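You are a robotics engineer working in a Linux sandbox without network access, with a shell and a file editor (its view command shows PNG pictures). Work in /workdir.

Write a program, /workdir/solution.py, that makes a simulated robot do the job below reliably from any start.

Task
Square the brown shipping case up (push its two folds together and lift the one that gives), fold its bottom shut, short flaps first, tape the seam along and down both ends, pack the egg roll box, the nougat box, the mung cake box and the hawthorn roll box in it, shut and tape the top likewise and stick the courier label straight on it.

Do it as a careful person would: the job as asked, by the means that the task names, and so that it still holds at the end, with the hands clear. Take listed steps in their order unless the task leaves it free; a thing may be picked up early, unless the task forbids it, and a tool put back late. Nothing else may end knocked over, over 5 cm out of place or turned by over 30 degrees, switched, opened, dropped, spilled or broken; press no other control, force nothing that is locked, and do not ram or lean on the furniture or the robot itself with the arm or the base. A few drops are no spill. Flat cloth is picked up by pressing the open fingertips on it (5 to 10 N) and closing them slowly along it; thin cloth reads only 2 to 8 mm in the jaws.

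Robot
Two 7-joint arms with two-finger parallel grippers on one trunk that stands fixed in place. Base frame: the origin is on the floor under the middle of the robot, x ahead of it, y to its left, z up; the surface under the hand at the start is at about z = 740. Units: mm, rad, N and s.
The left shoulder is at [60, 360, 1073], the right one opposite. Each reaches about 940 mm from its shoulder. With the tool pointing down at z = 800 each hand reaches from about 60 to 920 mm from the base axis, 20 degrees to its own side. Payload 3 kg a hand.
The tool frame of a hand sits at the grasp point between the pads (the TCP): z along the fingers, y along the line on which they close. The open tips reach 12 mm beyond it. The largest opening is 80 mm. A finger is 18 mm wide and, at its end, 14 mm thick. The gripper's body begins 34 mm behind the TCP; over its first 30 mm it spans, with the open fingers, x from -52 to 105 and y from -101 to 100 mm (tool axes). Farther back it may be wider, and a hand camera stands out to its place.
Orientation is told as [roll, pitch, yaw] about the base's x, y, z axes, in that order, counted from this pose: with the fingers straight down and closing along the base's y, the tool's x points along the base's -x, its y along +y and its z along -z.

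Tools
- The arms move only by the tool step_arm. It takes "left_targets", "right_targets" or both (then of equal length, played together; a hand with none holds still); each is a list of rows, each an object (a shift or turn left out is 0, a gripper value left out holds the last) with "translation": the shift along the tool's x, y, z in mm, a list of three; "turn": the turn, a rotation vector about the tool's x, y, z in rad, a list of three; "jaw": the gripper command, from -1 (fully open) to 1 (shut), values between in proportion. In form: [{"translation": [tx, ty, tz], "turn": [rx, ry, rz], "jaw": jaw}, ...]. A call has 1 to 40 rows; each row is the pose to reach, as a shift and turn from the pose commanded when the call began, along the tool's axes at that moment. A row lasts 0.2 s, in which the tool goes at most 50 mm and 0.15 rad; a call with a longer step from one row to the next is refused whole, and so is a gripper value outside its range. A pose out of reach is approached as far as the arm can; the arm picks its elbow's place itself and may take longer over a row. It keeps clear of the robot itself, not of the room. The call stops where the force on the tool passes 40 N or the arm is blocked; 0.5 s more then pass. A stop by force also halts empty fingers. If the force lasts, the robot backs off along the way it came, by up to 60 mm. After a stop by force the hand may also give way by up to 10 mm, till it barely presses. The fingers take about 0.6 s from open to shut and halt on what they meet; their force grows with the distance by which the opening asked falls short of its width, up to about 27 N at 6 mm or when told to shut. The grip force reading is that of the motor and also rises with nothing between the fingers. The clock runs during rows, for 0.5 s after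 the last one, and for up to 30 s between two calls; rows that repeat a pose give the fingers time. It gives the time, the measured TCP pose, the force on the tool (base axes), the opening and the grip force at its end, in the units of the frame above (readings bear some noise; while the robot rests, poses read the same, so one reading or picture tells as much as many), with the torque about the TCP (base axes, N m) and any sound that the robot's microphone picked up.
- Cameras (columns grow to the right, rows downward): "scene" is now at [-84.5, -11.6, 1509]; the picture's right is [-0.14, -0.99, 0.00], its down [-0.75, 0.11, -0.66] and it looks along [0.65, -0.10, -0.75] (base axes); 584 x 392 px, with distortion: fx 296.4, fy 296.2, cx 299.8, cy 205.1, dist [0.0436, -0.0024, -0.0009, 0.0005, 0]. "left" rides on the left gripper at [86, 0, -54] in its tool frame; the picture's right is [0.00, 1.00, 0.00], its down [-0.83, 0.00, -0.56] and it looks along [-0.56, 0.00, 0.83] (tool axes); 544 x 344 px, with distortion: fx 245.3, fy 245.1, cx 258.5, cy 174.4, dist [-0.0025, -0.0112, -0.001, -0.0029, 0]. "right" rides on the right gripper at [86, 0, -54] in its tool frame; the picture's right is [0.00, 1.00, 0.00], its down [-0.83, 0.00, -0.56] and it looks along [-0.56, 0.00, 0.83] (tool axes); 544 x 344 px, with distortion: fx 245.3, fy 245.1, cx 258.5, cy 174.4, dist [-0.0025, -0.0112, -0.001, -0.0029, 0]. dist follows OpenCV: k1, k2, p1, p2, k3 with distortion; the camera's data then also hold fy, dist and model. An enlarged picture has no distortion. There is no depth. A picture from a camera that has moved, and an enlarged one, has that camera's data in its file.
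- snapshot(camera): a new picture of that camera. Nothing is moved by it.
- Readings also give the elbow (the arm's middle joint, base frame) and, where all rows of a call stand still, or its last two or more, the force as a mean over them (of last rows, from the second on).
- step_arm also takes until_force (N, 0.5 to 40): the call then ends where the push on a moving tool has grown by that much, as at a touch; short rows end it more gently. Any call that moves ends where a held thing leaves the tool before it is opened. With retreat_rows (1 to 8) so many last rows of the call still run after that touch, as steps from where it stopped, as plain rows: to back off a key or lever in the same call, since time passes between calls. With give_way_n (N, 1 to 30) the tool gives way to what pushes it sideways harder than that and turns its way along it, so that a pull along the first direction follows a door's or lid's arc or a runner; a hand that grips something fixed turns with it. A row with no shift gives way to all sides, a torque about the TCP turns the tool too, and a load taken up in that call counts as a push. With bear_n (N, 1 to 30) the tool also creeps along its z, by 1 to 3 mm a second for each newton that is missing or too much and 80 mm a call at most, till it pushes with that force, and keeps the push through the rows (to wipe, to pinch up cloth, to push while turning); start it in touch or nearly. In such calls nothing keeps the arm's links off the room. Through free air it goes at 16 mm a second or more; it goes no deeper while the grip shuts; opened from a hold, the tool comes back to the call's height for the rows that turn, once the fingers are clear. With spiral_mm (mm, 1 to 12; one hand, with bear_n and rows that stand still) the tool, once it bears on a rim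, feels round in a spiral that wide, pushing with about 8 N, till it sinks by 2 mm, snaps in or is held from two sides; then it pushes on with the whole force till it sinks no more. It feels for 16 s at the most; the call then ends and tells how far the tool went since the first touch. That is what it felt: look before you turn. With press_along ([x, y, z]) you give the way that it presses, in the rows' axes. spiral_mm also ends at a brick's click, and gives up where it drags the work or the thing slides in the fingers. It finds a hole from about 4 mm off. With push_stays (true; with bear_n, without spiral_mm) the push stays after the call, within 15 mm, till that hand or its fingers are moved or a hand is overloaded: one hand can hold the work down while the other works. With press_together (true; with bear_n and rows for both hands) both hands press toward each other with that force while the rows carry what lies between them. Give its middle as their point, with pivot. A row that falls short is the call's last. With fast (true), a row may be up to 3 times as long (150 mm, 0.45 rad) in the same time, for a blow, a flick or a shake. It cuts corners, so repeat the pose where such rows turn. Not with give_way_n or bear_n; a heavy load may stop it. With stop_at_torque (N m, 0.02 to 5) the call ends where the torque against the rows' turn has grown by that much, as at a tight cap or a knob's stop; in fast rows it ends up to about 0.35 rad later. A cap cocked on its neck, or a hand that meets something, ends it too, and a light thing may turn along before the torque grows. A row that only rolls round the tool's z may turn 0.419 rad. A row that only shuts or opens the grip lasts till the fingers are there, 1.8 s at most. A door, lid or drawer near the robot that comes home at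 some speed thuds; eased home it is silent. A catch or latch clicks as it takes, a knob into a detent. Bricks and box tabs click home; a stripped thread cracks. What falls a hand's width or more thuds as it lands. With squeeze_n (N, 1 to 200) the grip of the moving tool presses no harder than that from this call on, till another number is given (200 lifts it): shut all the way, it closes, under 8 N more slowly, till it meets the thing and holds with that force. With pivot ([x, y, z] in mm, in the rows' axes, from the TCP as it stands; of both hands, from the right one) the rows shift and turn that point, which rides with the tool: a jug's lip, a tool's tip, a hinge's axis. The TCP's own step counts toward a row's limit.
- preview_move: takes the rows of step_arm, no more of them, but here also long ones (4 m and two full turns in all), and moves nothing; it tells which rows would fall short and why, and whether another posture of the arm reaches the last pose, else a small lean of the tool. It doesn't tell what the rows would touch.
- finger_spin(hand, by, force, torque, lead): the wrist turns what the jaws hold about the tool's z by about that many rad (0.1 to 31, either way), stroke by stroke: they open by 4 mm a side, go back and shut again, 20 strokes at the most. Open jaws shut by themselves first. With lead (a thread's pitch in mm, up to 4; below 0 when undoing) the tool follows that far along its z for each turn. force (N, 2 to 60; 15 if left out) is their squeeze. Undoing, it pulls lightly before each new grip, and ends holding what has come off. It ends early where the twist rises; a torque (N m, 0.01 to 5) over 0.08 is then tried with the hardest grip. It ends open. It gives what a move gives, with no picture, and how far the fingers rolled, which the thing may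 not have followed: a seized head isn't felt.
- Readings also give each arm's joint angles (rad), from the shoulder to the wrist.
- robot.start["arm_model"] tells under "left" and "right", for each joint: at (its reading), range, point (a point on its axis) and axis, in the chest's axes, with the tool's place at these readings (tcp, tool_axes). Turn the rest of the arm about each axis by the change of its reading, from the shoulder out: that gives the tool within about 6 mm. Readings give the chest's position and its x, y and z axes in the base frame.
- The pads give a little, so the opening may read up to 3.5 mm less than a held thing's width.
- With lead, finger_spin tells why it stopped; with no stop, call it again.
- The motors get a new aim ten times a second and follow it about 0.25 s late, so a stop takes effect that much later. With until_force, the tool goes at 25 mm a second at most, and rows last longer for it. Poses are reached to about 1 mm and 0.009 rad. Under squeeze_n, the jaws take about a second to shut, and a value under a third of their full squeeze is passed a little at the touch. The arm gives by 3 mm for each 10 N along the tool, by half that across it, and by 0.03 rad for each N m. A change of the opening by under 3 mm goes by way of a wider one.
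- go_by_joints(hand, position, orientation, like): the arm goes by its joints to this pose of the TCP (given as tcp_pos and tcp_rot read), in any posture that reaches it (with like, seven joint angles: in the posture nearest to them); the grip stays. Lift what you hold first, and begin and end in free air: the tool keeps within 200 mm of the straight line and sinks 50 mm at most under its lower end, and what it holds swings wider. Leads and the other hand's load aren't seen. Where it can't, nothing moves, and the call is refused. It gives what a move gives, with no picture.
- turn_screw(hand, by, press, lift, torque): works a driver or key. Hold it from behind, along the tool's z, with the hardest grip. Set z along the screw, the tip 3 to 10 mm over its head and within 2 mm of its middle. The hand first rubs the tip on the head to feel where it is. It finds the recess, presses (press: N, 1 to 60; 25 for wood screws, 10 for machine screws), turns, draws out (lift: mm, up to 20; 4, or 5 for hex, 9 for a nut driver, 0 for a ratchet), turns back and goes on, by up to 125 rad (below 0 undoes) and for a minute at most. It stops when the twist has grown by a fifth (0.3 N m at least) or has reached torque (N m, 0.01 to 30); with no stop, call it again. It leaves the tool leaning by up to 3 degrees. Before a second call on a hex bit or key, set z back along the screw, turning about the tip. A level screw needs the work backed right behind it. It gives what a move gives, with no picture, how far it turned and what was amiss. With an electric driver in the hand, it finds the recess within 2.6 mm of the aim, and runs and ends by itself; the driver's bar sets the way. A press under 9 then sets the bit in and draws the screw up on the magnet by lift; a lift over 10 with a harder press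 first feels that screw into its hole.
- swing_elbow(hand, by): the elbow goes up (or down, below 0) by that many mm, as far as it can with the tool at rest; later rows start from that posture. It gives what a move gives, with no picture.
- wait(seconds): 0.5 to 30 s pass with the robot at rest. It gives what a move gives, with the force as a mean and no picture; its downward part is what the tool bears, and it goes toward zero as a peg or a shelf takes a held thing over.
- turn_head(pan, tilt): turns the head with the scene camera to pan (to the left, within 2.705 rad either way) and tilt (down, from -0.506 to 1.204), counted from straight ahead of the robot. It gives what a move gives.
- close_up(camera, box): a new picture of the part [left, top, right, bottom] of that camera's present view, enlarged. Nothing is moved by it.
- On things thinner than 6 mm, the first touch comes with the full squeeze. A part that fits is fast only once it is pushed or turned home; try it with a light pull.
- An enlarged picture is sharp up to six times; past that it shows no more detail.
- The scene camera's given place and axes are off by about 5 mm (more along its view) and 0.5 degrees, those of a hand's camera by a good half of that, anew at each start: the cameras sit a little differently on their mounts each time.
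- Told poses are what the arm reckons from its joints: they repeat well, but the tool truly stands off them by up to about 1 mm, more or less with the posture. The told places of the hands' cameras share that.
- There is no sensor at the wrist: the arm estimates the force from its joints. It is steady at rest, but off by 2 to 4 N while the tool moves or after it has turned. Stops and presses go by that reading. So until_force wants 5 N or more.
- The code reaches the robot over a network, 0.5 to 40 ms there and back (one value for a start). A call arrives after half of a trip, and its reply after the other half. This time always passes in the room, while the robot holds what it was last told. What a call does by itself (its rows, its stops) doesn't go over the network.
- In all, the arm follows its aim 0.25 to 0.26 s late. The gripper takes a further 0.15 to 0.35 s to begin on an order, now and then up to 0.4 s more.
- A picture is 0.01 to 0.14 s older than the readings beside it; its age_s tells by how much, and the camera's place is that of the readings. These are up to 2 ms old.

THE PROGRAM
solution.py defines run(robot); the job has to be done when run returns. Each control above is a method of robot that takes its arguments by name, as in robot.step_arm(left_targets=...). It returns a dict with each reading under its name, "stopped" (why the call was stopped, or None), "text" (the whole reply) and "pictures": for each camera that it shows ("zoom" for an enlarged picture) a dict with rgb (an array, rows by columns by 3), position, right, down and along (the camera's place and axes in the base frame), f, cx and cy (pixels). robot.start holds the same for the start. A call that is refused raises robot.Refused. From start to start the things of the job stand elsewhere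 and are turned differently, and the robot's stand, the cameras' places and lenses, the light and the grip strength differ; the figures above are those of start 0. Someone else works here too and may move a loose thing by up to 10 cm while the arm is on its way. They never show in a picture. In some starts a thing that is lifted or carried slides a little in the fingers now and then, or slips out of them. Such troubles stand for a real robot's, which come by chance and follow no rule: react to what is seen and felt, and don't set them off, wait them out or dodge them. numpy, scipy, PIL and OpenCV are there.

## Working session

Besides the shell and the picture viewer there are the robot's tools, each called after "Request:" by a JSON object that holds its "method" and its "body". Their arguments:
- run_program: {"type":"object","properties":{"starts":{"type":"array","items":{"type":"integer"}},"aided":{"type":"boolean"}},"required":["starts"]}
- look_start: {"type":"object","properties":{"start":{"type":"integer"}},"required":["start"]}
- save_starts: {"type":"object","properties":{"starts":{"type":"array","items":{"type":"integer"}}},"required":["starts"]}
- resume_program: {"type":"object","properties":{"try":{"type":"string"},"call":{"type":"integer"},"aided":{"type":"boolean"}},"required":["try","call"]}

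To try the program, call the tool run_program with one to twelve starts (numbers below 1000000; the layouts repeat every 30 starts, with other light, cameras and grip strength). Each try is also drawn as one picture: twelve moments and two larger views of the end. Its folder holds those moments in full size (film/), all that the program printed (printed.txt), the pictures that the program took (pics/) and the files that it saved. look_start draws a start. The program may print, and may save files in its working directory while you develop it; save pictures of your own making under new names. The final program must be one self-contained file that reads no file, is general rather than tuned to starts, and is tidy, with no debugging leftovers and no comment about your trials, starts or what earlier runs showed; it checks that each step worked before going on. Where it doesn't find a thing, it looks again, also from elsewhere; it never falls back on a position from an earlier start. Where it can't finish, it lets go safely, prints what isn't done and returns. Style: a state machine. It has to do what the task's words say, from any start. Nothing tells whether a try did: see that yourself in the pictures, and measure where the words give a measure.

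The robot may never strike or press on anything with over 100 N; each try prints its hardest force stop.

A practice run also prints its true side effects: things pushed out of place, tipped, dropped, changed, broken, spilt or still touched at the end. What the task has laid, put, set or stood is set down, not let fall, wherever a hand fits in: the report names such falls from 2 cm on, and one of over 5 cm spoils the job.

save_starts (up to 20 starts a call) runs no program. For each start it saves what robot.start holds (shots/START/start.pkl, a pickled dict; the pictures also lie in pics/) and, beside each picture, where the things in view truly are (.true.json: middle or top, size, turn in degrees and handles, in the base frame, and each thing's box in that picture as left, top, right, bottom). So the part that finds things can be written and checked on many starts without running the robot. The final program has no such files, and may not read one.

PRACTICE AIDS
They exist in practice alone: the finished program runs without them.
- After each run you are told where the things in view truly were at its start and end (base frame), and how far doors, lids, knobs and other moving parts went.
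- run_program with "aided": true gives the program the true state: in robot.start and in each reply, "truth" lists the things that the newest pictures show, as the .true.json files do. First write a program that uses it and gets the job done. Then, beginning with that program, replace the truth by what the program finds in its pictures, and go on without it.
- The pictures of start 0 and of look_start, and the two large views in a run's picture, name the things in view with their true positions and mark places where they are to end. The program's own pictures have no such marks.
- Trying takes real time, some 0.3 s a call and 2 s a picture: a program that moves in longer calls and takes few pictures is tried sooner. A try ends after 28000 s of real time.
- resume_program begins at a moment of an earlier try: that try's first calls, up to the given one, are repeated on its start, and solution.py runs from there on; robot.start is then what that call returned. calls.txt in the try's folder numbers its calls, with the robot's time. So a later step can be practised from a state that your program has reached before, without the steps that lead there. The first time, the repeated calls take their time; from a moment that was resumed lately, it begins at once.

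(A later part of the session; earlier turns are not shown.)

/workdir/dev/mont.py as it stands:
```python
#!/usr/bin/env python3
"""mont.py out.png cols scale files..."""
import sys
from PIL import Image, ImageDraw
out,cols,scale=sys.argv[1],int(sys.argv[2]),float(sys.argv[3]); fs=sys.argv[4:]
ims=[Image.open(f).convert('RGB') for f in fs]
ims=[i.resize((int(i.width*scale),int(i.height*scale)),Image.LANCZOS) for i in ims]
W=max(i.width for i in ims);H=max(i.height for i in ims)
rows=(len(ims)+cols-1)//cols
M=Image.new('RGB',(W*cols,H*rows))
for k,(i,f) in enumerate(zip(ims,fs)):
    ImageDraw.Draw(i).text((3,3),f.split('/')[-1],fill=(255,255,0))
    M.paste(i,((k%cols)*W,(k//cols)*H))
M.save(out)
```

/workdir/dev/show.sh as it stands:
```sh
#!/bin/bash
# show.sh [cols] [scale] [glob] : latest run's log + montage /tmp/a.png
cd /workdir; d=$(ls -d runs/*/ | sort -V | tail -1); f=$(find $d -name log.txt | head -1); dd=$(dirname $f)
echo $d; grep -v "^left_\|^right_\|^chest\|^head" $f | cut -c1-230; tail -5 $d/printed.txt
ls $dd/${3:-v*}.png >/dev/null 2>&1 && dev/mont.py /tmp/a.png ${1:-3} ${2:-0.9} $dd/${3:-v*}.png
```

```bash
cd /workdir; dev/show.sh 4 0.55
```

```text
runs/044_start0/
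== begin from call 0
1 rest L[ 419.7 340. 1039.6] F[ 1. -1. 2.] g80 q[ 0.2 -0.6 -0.1 2.7 -0.1 1. 0.1] R[ 430.1 -479.8 1040. ] F[1. 2. 2.] g80 q[-0.1 -0.5 -0.2 2.6 -0.1 1. -0.2] 
2 rest L[ 420.1 339.9 1040.1] F[-0. -0. 0.] g80 q[ 0. -0.6 0. 2.7 0. 1. 0. ] 
3 rest R[ 430.1 -479.5 1039.9] F[0. 2. 2.] g80 q[-0.3 -0.5 0. 2.6 0. 1. -0.3] 
== clear_gun from call 3
4 SHOT all [445.0, -214.0, 742.0] -74.0 0 bBf=0 btf=0 bw=178 fBf=0 lBf=0 lw=2
gun [ 510.3 -626.3  740. ] -21.0 0
5 pick_gun R[ 431.2 -623.1 899.7] F[-0. 2. 3.] g60 q[-0.5 0. -0.1 2.5 0. 0.6 -0.3] 
6 SHOT gun [445.0, -214.0, 742.0] -74.0 0 bBf=0 btf=0 bw=178 rBf=-0 rtf=-0 rw=2
gun [ 510.3 -626.3  740. ] -21.0 0
7 pick_gun R[ 430.5 -622.7 829.6] F[0. 3. 3.] g60 q[-0.5 0.2 -0.1 2.5 0.1 0.4 -0.3] 
8 pick_gun R[ 430.9 -622.8 768.7] F[1. 2. 2.] g60 q[-0.5 0.4 -0.1 2.5 0.1 0.2 -0.3] 
9 pick_gun R[ 430.8 -622.8 768.9] F[0. 2. 3.] g22 q[-0.5 0.4 -0.1 2.5 0.1 0.2 -0.3] 
10 pick_gun R[ 430.6 -623.3 788.2] F[ 1. 2. -2.] g22 q[-0.5 0.3 -0.1 2.5 0.1 0.3 -0.3] 
11 clear_gun R[ 455.8 -634.7 788.9] F[ 0. 1. -2.] g22 q[-0.5 0.4 -0.1 2.4 0.1 0.3 -0.4] 
12 put_gun R[ 455.9 -634.5 788.9] F[ 1. 2. -2.] g22 q[-0.5 0.4 -0.1 2.4 0.1 0.3 -0.4] 
13 put_gun R[ 455.9 -634.4 769.1] F[ 2. 2. -1.] g22 q[-0.5 0.4 -0. 2.4 0.1 0.3 -0.4] 
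14 put_gun R[ 456. -634.2 769. ] F[-0. 2. 3.] g60 q[-0.5 0.4 -0. 2.4 0.1 0.3 -0.5] 
15 put_gun R[ 456.2 -634. 918.8] F[ 1. 1. -0.] g60 q[-0.5 0. -0.1 2.5 0. 0.6 -0.4] 
16 rest R[ 430.6 -480.5 1039.2] F[1. 0. 2.] g80 q[-0.4 -0.4 0.1 2.6 0. 1. -0.3] 
17 rest R[ 429.8 -480.5 1040.5] F[1. 1. 4.] g80 q[-0.3 -0.5 0. 2.6 0. 1. -0.3] 
== lay_out from call 17
19 SHOT blank [445.0, -214.0, 742.0] -74.0 0 bBf=0 btf=0 bw=178 fBf=0 rBf=-0 rtf=-0 rw=2
20 lay_out R[ 465.3 -284.9 775.8] F[-0. 0. 3.] g80 q[-0. 0.3 0.2 2.6 -0.3 0.2 0.1] 
21 lay_out R[ 465.4 -284.8 765.4] F[-0. 0. -2.] g80 q[-0. 0.4 0.1 2.6 -0.3 0.2 0.1]  STOP stopped in row 7 (right hand): the force on the tool changed by as much as was asked; the commanded 
22 lay_out R[ 465.5 -284.7 764.9] F[-0. -2. 8.] g80 q[ 0. 0.4 0.1 2.6 -0.3 0.2 0.1] 
23 lay_out R[ 470.9 -279.7 764.8] F[ 1. -2. 5.] g80 q[ 0.1 0.4 0.1 2.6 -0.2 0.2 0.3] 
24 lay_out R[ 469.2 -279.9 859. ] F[ 1. -1. -4.] g80 q[-0. 0.1 0.2 2.7 -0. 0.4 0.2] 
25 rest R[ 428.6 -479.7 1039.5] F[ 0. 1. -3.] g80 q[-0.2 -0.5 -0.1 2.6 -0.1 1. -0.3] 
26 rest R[ 430.2 -479.3 1040. ] F[ 1. 0. -2.] g80 q[-0.3 -0.5 0. 2.6 0. 1. -0.3] 
27 SHOT blank [453.0, -208.0, 742.0] -79.0 0 bBf=0 btf=0 bw=178 fBf=0 rBf=-0 rtf=-0 rw=2
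28 lay_out R[ 466.5 -280.1 776.1] F[ 1. -0. -2.] g80 q[-0. 0.3 0.2 2.6 -0.3 0.2 0.2] 
29 lay_out R[ 466.8 -280.5 765.2] F[0. 0. 1.] g80 q[-0. 0.4 0.1 2.6 -0.3 0.2 0.2]  STOP stopped in row 7 (right hand): the force on the tool changed by as much as was asked; the commanded 
30 lay_out R[ 467.3 -279.7 764.8] F[-1. -0. 7.] g80 q[ 0. 0.4 0.1 2.6 -0.3 0.2 0.2] 
31 lay_out R[ 471.3 -278.7 764.6] F[0. 0. 6.] g80 q[ 0. 0.4 0.1 2.6 -0.2 0.2 0.4] 
32 lay_out R[ 469.7 -278.9 859.8] F[1. 0. 1.] g80 q[-0.1 0.1 0.2 2.7 -0. 0.4 0.2] 
33 rest R[ 430.4 -479.3 1040.5] F[-0. 0. -2.] g80 q[-0.2 -0.5 -0.1 2.6 -0. 1. -0.3] 
34 rest R[ 430.5 -479.9 1040.6] F[ 1. -1. -2.] g80 q[-0.3 -0.4 0. 2.6 0. 1. -0.3] 
35 SHOT blank [456.0, -207.0, 742.0] -81.0 0 bBf=0 btf=0 bw=178 fBf=0 rBf=-0 rtf=-0 rw=2
36 lay_out R[ 467.4 -279.6 776.1] F[ 1. -0. -1.] g80 q[-0. 0.3 0.2 2.6 -0.3 0.2 0.3] 
37 lay_out R[ 467.4 -279.9 765.2] F[-1. 2. 1.] g80 q[-0. 0.4 0.1 2.6 -0.3 0.2 0.3]  STOP stopped in row 7 (right hand): the force on the tool changed by as much as was asked; the commanded 
38 lay_out R[ 468. -279.2 764.7] F[-3. -1. 8.] g80 q[ 0. 0.4 0.1 2.6 -0.3 0.2 0.3] 
39 lay_out R[ 471.5 -279.1 764.9] F[-0. -0. 8.] g80 q[ 0. 0.4 0.1 2.6 -0.3 0.2 0.4] 
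40 lay_out R[ 469.7 -279.1 859.7] F[-0. 0. -0.] g80 q[-0.1 0.1 0.3 2.7 -0. 0.4 0.2] 
41 rest R[ 430. -480. 1039.5] F[-0. 1. 0.] g80 q[-0.2 -0.5 -0.1 2.6 -0. 1. -0.3] 
42 rest R[ 430. -480. 1039.5] F[-1. 2. -0.] g80 q[-0.3 -0.5 0. 2.6 0. 1. -0.3] 
43 SHOT blank [458.0, -206.0, 742.0] -82.0 0 bBf=0 btf=0 bw=178 fBf=0 rBf=-0 rtf=-0 rw=2
44 lay_out R[ 467.7 -278.6 775.9] F[-1. -0. 1.] g80 q[-0.1 0.3 0.2 2.6 -0.3 0.2 0.3] 
45 lay_out R[ 468.7 -278.2 765. ] F[0. 1. 1.] g80 q[-0. 0.4 0.2 2.6 -0.3 0.2 0.3]  STOP stopped in row 8 (right hand): the force on the tool changed by as much as was asked; the commanded 
46 lay_out R[ 468.2 -278.7 764.7] F[0. 4. 7.] g80 q[-0. 0.4 0.1 2.6 -0.3 0.2 0.3] 
47 lay_out R[ 470.6 -280.4 764.7] F[1. 2. 7.] g80 q[ 0. 0.4 0.1 2.6 -0.3 0.2 0.4] 
48 lay_out R[ 469.7 -279.7 859.9] F[ 1. 1. -1.] g80 q[-0.1 0.1 0.3 2.7 -0. 0.4 0.2] 
49 rest R[ 430.3 -479.4 1040.8] F[ 0. 3. -0.] g80 q[-0.3 -0.5 -0. 2.6 -0. 1. -0.3] 
50 rest R[ 430.1 -479.6 1040.6] F[-1. 2. -0.] g80 q[-0.3 -0.5 0. 2.6 0. 1. -0.3] 
Traceback (most recent call last):
  File "solution.py", line 765, in run
    log('==',state,'from call',tap.n); state=getattr(job,state)()
                                             ~~~~~~~~~~~~~~~~~~^^
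  File "solution.py", line 424, in lay_out
    raise Setback("the flat case does not stay where it is put")
<run_path>.Setback: the flat case does not stay where it is put

51 SHOT end [460.0, -207.0, 742.0] -83.0 0 bBf=0 btf=0 bw=178 fBf=0 rBf=-0 rtf=-0 rw=2
```

```bash
cd /workdir && ls && wc -l src/*.py dev/*.py
```

```text
dev
pics
runs
shots
solution.py
src
start0
  228 src/a_base.py
   40 src/b_things.py
   86 src/d_moves.py
  344 src/e_job.py
   34 dev/close_v1.py
   33 dev/e1.py
   20 dev/e10.py
   18 dev/e11.py
   17 dev/e12.py
   15 dev/e13.py
   22 dev/e14.py
   18 dev/e15.py
   21 dev/e16.py
   27 dev/e17.py
   43 dev/e18.py
    6 dev/e19.py
   39 dev/e2.py
   13 dev/e2b.py
   18 dev/e3.py
   15 dev/e4.py
   33 dev/e5.py
   15 dev/e6.py
   34 dev/e7.py
   18 dev/e8.py
   12 dev/e9.py
   71 dev/harness.py
   11 dev/k1.py
   20 dev/k2.py
   15 dev/k3.py
   52 dev/kin.py
   22 dev/lay.py
  167 dev/lib.py
   13 dev/lib0.py
   14 dev/mont.py
   24 dev/roll_v1.py
   33 dev/roll_v2.py
   39 dev/square_v1.py
   18 dev/tape_v1.py
   26 dev/vis.py
 1694 total
```

```bash
cd /workdir && cat src/a_base.py src/b_things.py src/d_moves.py
```

```text
"""Squares a flat shipping case, shuts and tapes its bottom, packs four boxes, shuts and tapes its top and labels it.

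Lengths are in mm, angles in degrees, forces in N; places are in the robot's base frame.
A pose is (TCP position, tool axes) or (TCP position, tool axes, jaw opening); None keeps a part as it is.
"""
import warnings

import cv2
import numpy as np
from scipy.optimize import least_squares
from scipy.spatial.transform import Rotation

UP = np.array([0.0, 0.0, 1.0])
FINGERS_DOWN = np.diag([-1.0, 1.0, -1.0])
HANDS = ("left", "right")
SIDE = {"left": -1, "right": 1}
TABLE = 740.0


class Setback(Exception):
    """A step did not go as it should."""


# ---------------------------------------------------------------- geometry

def cos(angle):
    return np.cos(np.radians(angle))


def sin(angle):
    return np.sin(np.radians(angle))


def unit(v):
    return np.asarray(v, float) / np.linalg.norm(v)


def heading(angle):
    return np.array([cos(angle), sin(angle), 0.0])


def bearing(v):
    return np.degrees(np.arctan2(v[1], v[0]))


def wrap(angle, period=360.0):
    return (angle + period / 2) % period - period / 2


def turn(axis, angle):
    return Rotation.from_rotvec(unit(axis) * np.radians(angle)).as_matrix()


def at_height(p, z):
    return np.array([p[0], p[1], z], float)


def tool_axes(fingers, camera):
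    """Tool axes with the fingers along one direction and the camera on the side of the other."""
    z = unit(fingers)
    x = unit(camera - z * (camera @ z))
    return np.c_[x, np.cross(z, x), z]


def leaning(towards, angle):
    """Direction of fingers that point down while the wrist leans towards a level direction."""
    return -UP * cos(angle) - towards * sin(angle)


def looking(eye, target, top):
    """Pose that puts the hand's camera at eye, looking at target, with top at the picture's top."""
    along = unit(np.asarray(target, float) - eye)
    right = unit(np.cross(along, top))
    mount = np.c_[[0, 1, 0], [-0.827, 0, -0.562], [-0.562, 0, 0.827]]
    axes = Rotation.from_matrix(np.c_[right, np.cross(along, right), along] @ mount.T).as_matrix()
    return eye - axes @ [86, 0, -54], axes


def lean_and_yaw(axes, lowest_yaw):
    """Splits tool axes into a lean (rotation vector) and a yaw within one turn above lowest_yaw."""
    normal = np.cross(-UP, axes[:, 2])
    size = np.linalg.norm(normal)
    lean = normal / max(size, 1e-9) * np.arctan2(size, -axes[2, 2])
    camera = Rotation.from_rotvec(-lean).apply(axes[:, 0])
    return np.r_[lean, np.radians((bearing(-camera) - lowest_yaw) % 360 + lowest_yaw)]


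def from_lean_and_yaw(w):
    return (Rotation.from_rotvec(w[:3]) * Rotation.from_rotvec(UP * w[3])).as_matrix() @ FINGERS_DOWN


# ---------------------------------------------------------------- arms

class Arms:
    """Moves the hands through poses in the base frame and keeps track of what was last commanded."""

    REST = {"left": ([420.0, 340.0, 1040.0], [0.0, -0.5, 0.0, 2.7, 0.0, 1.0, 0.0]),
            "right": ([430.0, -480.0, 1040.0], [-0.3, -0.4, 0.0, 2.6, 0.0, 1.0, -0.3])}
    LOWEST_YAW = {"left": -270, "right": -110}

    def __init__(self, robot):
        self.robot = robot
        self.reading = robot.start
        self.aim = {hand: self.pose(hand) for hand in HANDS}
        self.sounds = []

    def pose(self, hand):
        axes = Rotation.from_euler("xyz", self.reading[hand + "_tcp_rot"]).as_matrix() @ FINGERS_DOWN
        return np.array(self.reading[hand + "_tcp_pos"], float), axes

    def force(self, hand):
        return np.array(self.reading.get(hand + "_mean force") or self.reading[hand + "_force"], float)

    def torque(self, hand):
        return np.array(self.reading[hand + "_torque"], float)

    def gap(self, hand):
        return self.reading[hand + "_finger_gap"]

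    def call(self, control, **arguments):
        try:
            self.reading = getattr(self.robot, control)(**arguments)
        except self.robot.Refused as refusal:
            raise Setback(f"the robot refused a move ({refusal})") from None
        self.sounds += str(self.reading.get("heard") or "").replace(",", " ").split()
        return self.reading

    def swing(self, hand, pose, posture):
        """Goes to a pose by the joints, ending in the posture nearest to the given one."""
        with warnings.catch_warnings():
            warnings.simplefilter("ignore")
            angles = Rotation.from_matrix(pose[1] @ FINGERS_DOWN).as_euler("xyz")
        reply = self.call("go_by_joints", hand=hand, position=[float(v) for v in pose[0]],
                          orientation=angles.tolist(), like=list(posture))
        if reply["stopped"]:
            self.aim[hand] = self.pose(hand)
            raise Setback(f"the {hand} arm was stopped ({reply['stopped']})")
        self.aim[hand] = np.array(pose[0], float), pose[1]

    def move(self, step=40.0, twist=7.5, hold=0, feel=None, **paths):
        """Takes the hands together through their poses in straight lines, step mm and twist degrees a row.

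        With feel (N), the move ends at a touch; the result tells whether it did."""
        def line(start, end):
            rotation = Rotation.from_matrix(start[1].T @ end[1]).as_rotvec()
            count = max(np.linalg.norm(end[0] - start[0]) / step, np.degrees(np.linalg.norm(rotation)) / twist)
            return count, lambda k: start[1] @ Rotation.from_rotvec(rotation * k).as_matrix()

        rows = self._rows(paths, lambda hand: line)
        return self._play({hand: r + r[-1:] * hold for hand, r in rows.items()}, feel)

    def travel(self, hold=0, **paths):
        """Like move, at full speed, with each hand turning the way round that its wrist allows."""
        def way_of(hand):
            offset = self.aim[hand][0] - [60, -360 * SIDE[hand], 0]
            roll = np.degrees(self.reading[hand + "_joint angles"][6])
            now = [lean_and_yaw(self.aim[hand][1], bearing(offset) - SIDE[hand] * roll - 180)]

            def line(start, end):
                before = now[0]
                after = before if end[1] is start[1] else lean_and_yaw(end[1], self.LOWEST_YAW[hand])
                now[0] = after
                angle = np.linalg.norm(after[:3] - before[:3]) + abs(after[3] - before[3])
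                count = max(np.linalg.norm(end[0] - start[0]) / 42, angle / 0.135)
                return count, lambda k: from_lean_and_yaw(before + (after - before) * k)
            return line

        rows = self._rows(paths, way_of)
        self._play({hand: r + r[-1:] * hold for hand, r in rows.items()}, None)

    def _rows(self, paths, way_of):
        paths = {hand: path if isinstance(path, list) else [path] for hand, path in paths.items()}
        lines = {hand: way_of(hand) for hand in paths}
        now = {hand: self.aim[hand] for hand in paths}
        rows = {hand: [] for hand in paths}
        for i in range(max(map(len, paths.values()))):
            legs = {}
            for hand, path in paths.items():
                p, axes, gap = (*path[i], None)[:3] if i < len(path) else (None, None, None)
                end = now[hand][0] if p is None else np.array(p, float), now[hand][1] if axes is None else axes
                legs[hand] = (now[hand][0], end[0], gap, *lines[hand](now[hand], end))
                now[hand] = end
            count = max(1, *(int(np.ceil(leg[3] - 1e-6)) for leg in legs.values()))
            for hand, (start, end, gap, _, axes_at) in legs.items():
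                rows[hand] += [(start + (end - start) * k / count, axes_at(k / count), gap)
                               for k in range(1, count + 1)]
        return rows

    def _play(self, rows, feel):
        while any(rows.values()):
            count = min(40, *map(len, rows.values()))
            for hand in rows:
                for k in range(count):
                    if Rotation.from_matrix(self.aim[hand][1].T @ rows[hand][k][1]).magnitude() > 2.8:
                        count = k
                        break
            arguments = {"until_force": feel} if feel else {}
            for hand in rows:
                origin, own = self.aim[hand]
                arguments[hand + "_targets"] = [
                    {"translation": (own.T @ (p - origin)).tolist(),
                     "turn": Rotation.from_matrix(own.T @ axes).as_rotvec().tolist(),
                     **({} if gap is None else {"jaw": float(1 - gap / 40)})}
                    for p, axes, gap in rows[hand][:count]]
            reply = self.call("step_arm", **arguments)
            short = "out of reach" in reply["text"]
            for hand in rows:
                self.aim[hand] = self.pose(hand) if reply["stopped"] or short else rows[hand][count - 1][:2]
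                rows[hand] = rows[hand][count:]
            if reply["stopped"] and feel:
                return True
            if reply["stopped"] or short:
                raise Setback(f"a move was cut short ({reply['stopped'] or 'out of reach'})")
        return False

    def shifted(self, hand, by, gap=None):
        return self.aim[hand][0] + by, None, gap

    def grip(self, hand, gap):
        self.move(hold=6, **{hand: (None, None, gap)})
        return self.gap(hand)

    def rest(self, *hands):
        """Takes hands that are in free air up and back to their own sides."""
        self.travel(**{hand: [(at_height(self.aim[hand][0], max(self.aim[hand][0][2], 1000)), None),
                              (self.REST[hand][0], FINGERS_DOWN, 80)] for hand in hands})
        for hand in hands:
            self.swing(hand, (self.REST[hand][0], FINGERS_DOWN), self.REST[hand][1])


# ---------------------------------------------------------------- the things of the job

class Place:
    """Where a thing lies: its middle on the table and the bearing of its long axis."""

    def __init__(self, middle, angle, **more):
        self.middle = at_height(middle, TABLE)
        self.angle = float(angle)
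        self.along = heading(angle)
        self.across = np.cross(UP, self.along)
        self.__dict__.update(more)

    def point(self, along=0.0, across=0.0, height=0.0):
        return self.middle + along * self.along + across * self.across + height * UP

    def is_at(self, other, distance, angle):
        return np.linalg.norm(self.middle - other.middle) < distance and abs(wrap(self.angle - other.angle)) < angle


# The case: half lengths to the hinges of its flaps, and the heights of the long flaps' hinges.
CARD = 3.5
FLAP = 75.0
HALF_LONG, HALF_SHORT = 112.0, 77.0
RIM_BOTTOM_UP, RIM_UPRIGHT = 177.0, 103.7
SHORT_FLAP_DROP = 4.0

# Where the work is done: both arms reach these places in every posture that the job needs.
BLANK_SPOT = Place([470, -280], -90)
CASE_SPOT = Place([480, -160], -120)
GUN_SPOT = Place([535, -625], -12)

# The tape gun, from the middle of its roll, and its roller, from the place where it is held.
GUN_GRIP = (-75.0, -25.5, 29.0)
ROLLER_REACH, ROLLER_LEAD, ROLLER_RADIUS = 179.0, 32.5, 12.0

# Boxes in the order of packing: height, place along the case, lean of the hand, height of what lies beneath.
BOXES = {"egg roll box": (38, -47, 22, 0), "hawthorn roll box": (36, 35, -16, 0),
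         "nougat box": (30, -50, 18, 38), "mung cake box": (34, 35, -12, 36)}


# ---------------------------------------------------------------- hand poses on the case

def clamp_poses(point, angle, roll, tilt, half):
    """Both hands' poses with the fingertips on the case's ends, half mm to either side of point.

    The cameras are rolled from straight up towards the far side, the wrists tilted towards the cameras."""
    along = heading(angle)
    camera = UP * cos(roll) + np.cross(UP, along) * sin(roll)
    corner = 8 * np.sign(tilt)
    poses = {}
    for hand in HANDS:
        inward = -SIDE[hand] * along
        axes = tool_axes(inward * cos(tilt) - camera * sin(tilt), camera)
        poses[hand] = point - inward * half + corner * camera - axes @ [corner, 0, 12], axes, 30
    return poses


def both(steps):
    """Turns a list of pairs of poses into a path for each hand."""
    return {hand: [step[hand] for step in steps] for hand in HANDS}


def against_flap(hinge, out, angle, radius, axes, outline, clear=0.0, face=1):
    """TCP at which a finger just touches a flap, the first point of its outline being radius mm from the hinge.

    The flap's angle counts inward from upright; face is 1 for its outer face and -1 for its inner one."""
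    along = UP * cos(angle) - out * sin(angle)
    normal = face * (out * cos(angle) + UP * sin(angle))
    points = np.vstack([np.linspace(p, q, 20) for p, q in zip(outline, outline[1:])]) @ axes.T
    offsets = points - points[0]
    depth = (offsets @ normal)[offsets @ along + radius <= FLAP].min()
    return hinge + along * radius + normal * (CARD / 2 + clear - depth) - points[0]


def spread_long(case, hand, angle, clear=0.0, above=0.0):
    """Pose with the fingertips on the inner face of the hand's long flap."""
    out = SIDE[hand] * case.across
    axes = tool_axes(leaning(out, 12), out)
    hinge = case.point(height=case.rim) + out * HALF_SHORT
    return against_flap(hinge, out, angle, 52, axes, [[8, 0, 12], [-8, 0, 12]], clear, -1) + above * UP, axes, 40


def fold_long(case, hand, angle, clear=0.0, above=0.0):
    """Pose with the fingertips on the outer face of the hand's long flap."""
    shift, gap, tilt, radius = (45, 80, 25, 70) if hand == "left" else (-50, 40, 28, 58)
    out = SIDE[hand] * case.across
    axes = tool_axes(leaning(out, np.interp(angle, [0, 50], [0, tilt])), out)
    hinge = case.point(shift, height=case.rim) + out * HALF_SHORT
    outline = [[-8, 0, 12], [8, 0, 12], [-8, 0, 12], [-9, 0, 10], [-9, 0, -34]]
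    p = against_flap(hinge, out, angle, np.interp(angle, [30, 80], [63, radius]), axes, outline, clear)
    return p + above * UP, axes, gap


def at_short(case, hand, angle, face, clear=0.0, above=0.0):
    """Pose with the inner finger on the hand's short flap."""
    out = SIDE[hand] * case.along
    axes = tool_axes(leaning(out, np.interp(angle, [0, 60], [0, 16])), SIDE[hand] * case.across)
    gap = 50 if face < 0 else np.interp(angle, [0, 60], [20, 80])
    pad, back = gap / 2, gap / 2 + 13
    outline = np.array([[0, pad, 12], [0, back, 12]] if face < 0 else
                       [[0, back, 12], [0, pad, 12], [0, back, 12], [0, back + 1, 0], [0, back + 12, -34]])
    outline[:, 1] *= np.sign(axes[:, 1] @ -out)
    hinge = case.point(height=case.rim - SHORT_FLAP_DROP) + out * HALF_LONG
    p = against_flap(hinge, out, angle, np.interp(angle, [-20, 0], [56, 50]), axes, outline, clear, face)
    return p + above * UP, axes, gap


def hold_top(case, height, along, across, yaw=0.0, tilt=25.0):
    """Pose of the open left hand with the middle between its fingertips at a place over the shut flaps."""
    out = turn(UP, yaw) @ -case.across
    axes = tool_axes(leaning(out, tilt), out)
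    return case.point(along, across, case.rim + CARD / 2 + height) - axes @ [8, 0, 12], axes, 80


def gun_pose(case, along, height, lean):
    """Pose of the right hand with the gun's roller over the seam and its handle leaning ahead."""
    handle = UP * cos(lean) + case.along * sin(lean)
    behind = UP * sin(lean) - case.along * cos(lean)
    roller = case.point(along, 0, case.rim + CARD / 2 + height)
    return roller + ROLLER_REACH * handle + ROLLER_LEAD * behind, tool_axes(-case.across, handle)


def gun_grip(gun, above=0.0):
    return gun.point(*GUN_GRIP) + above * UP, tool_axes(-UP, -gun.along)
```

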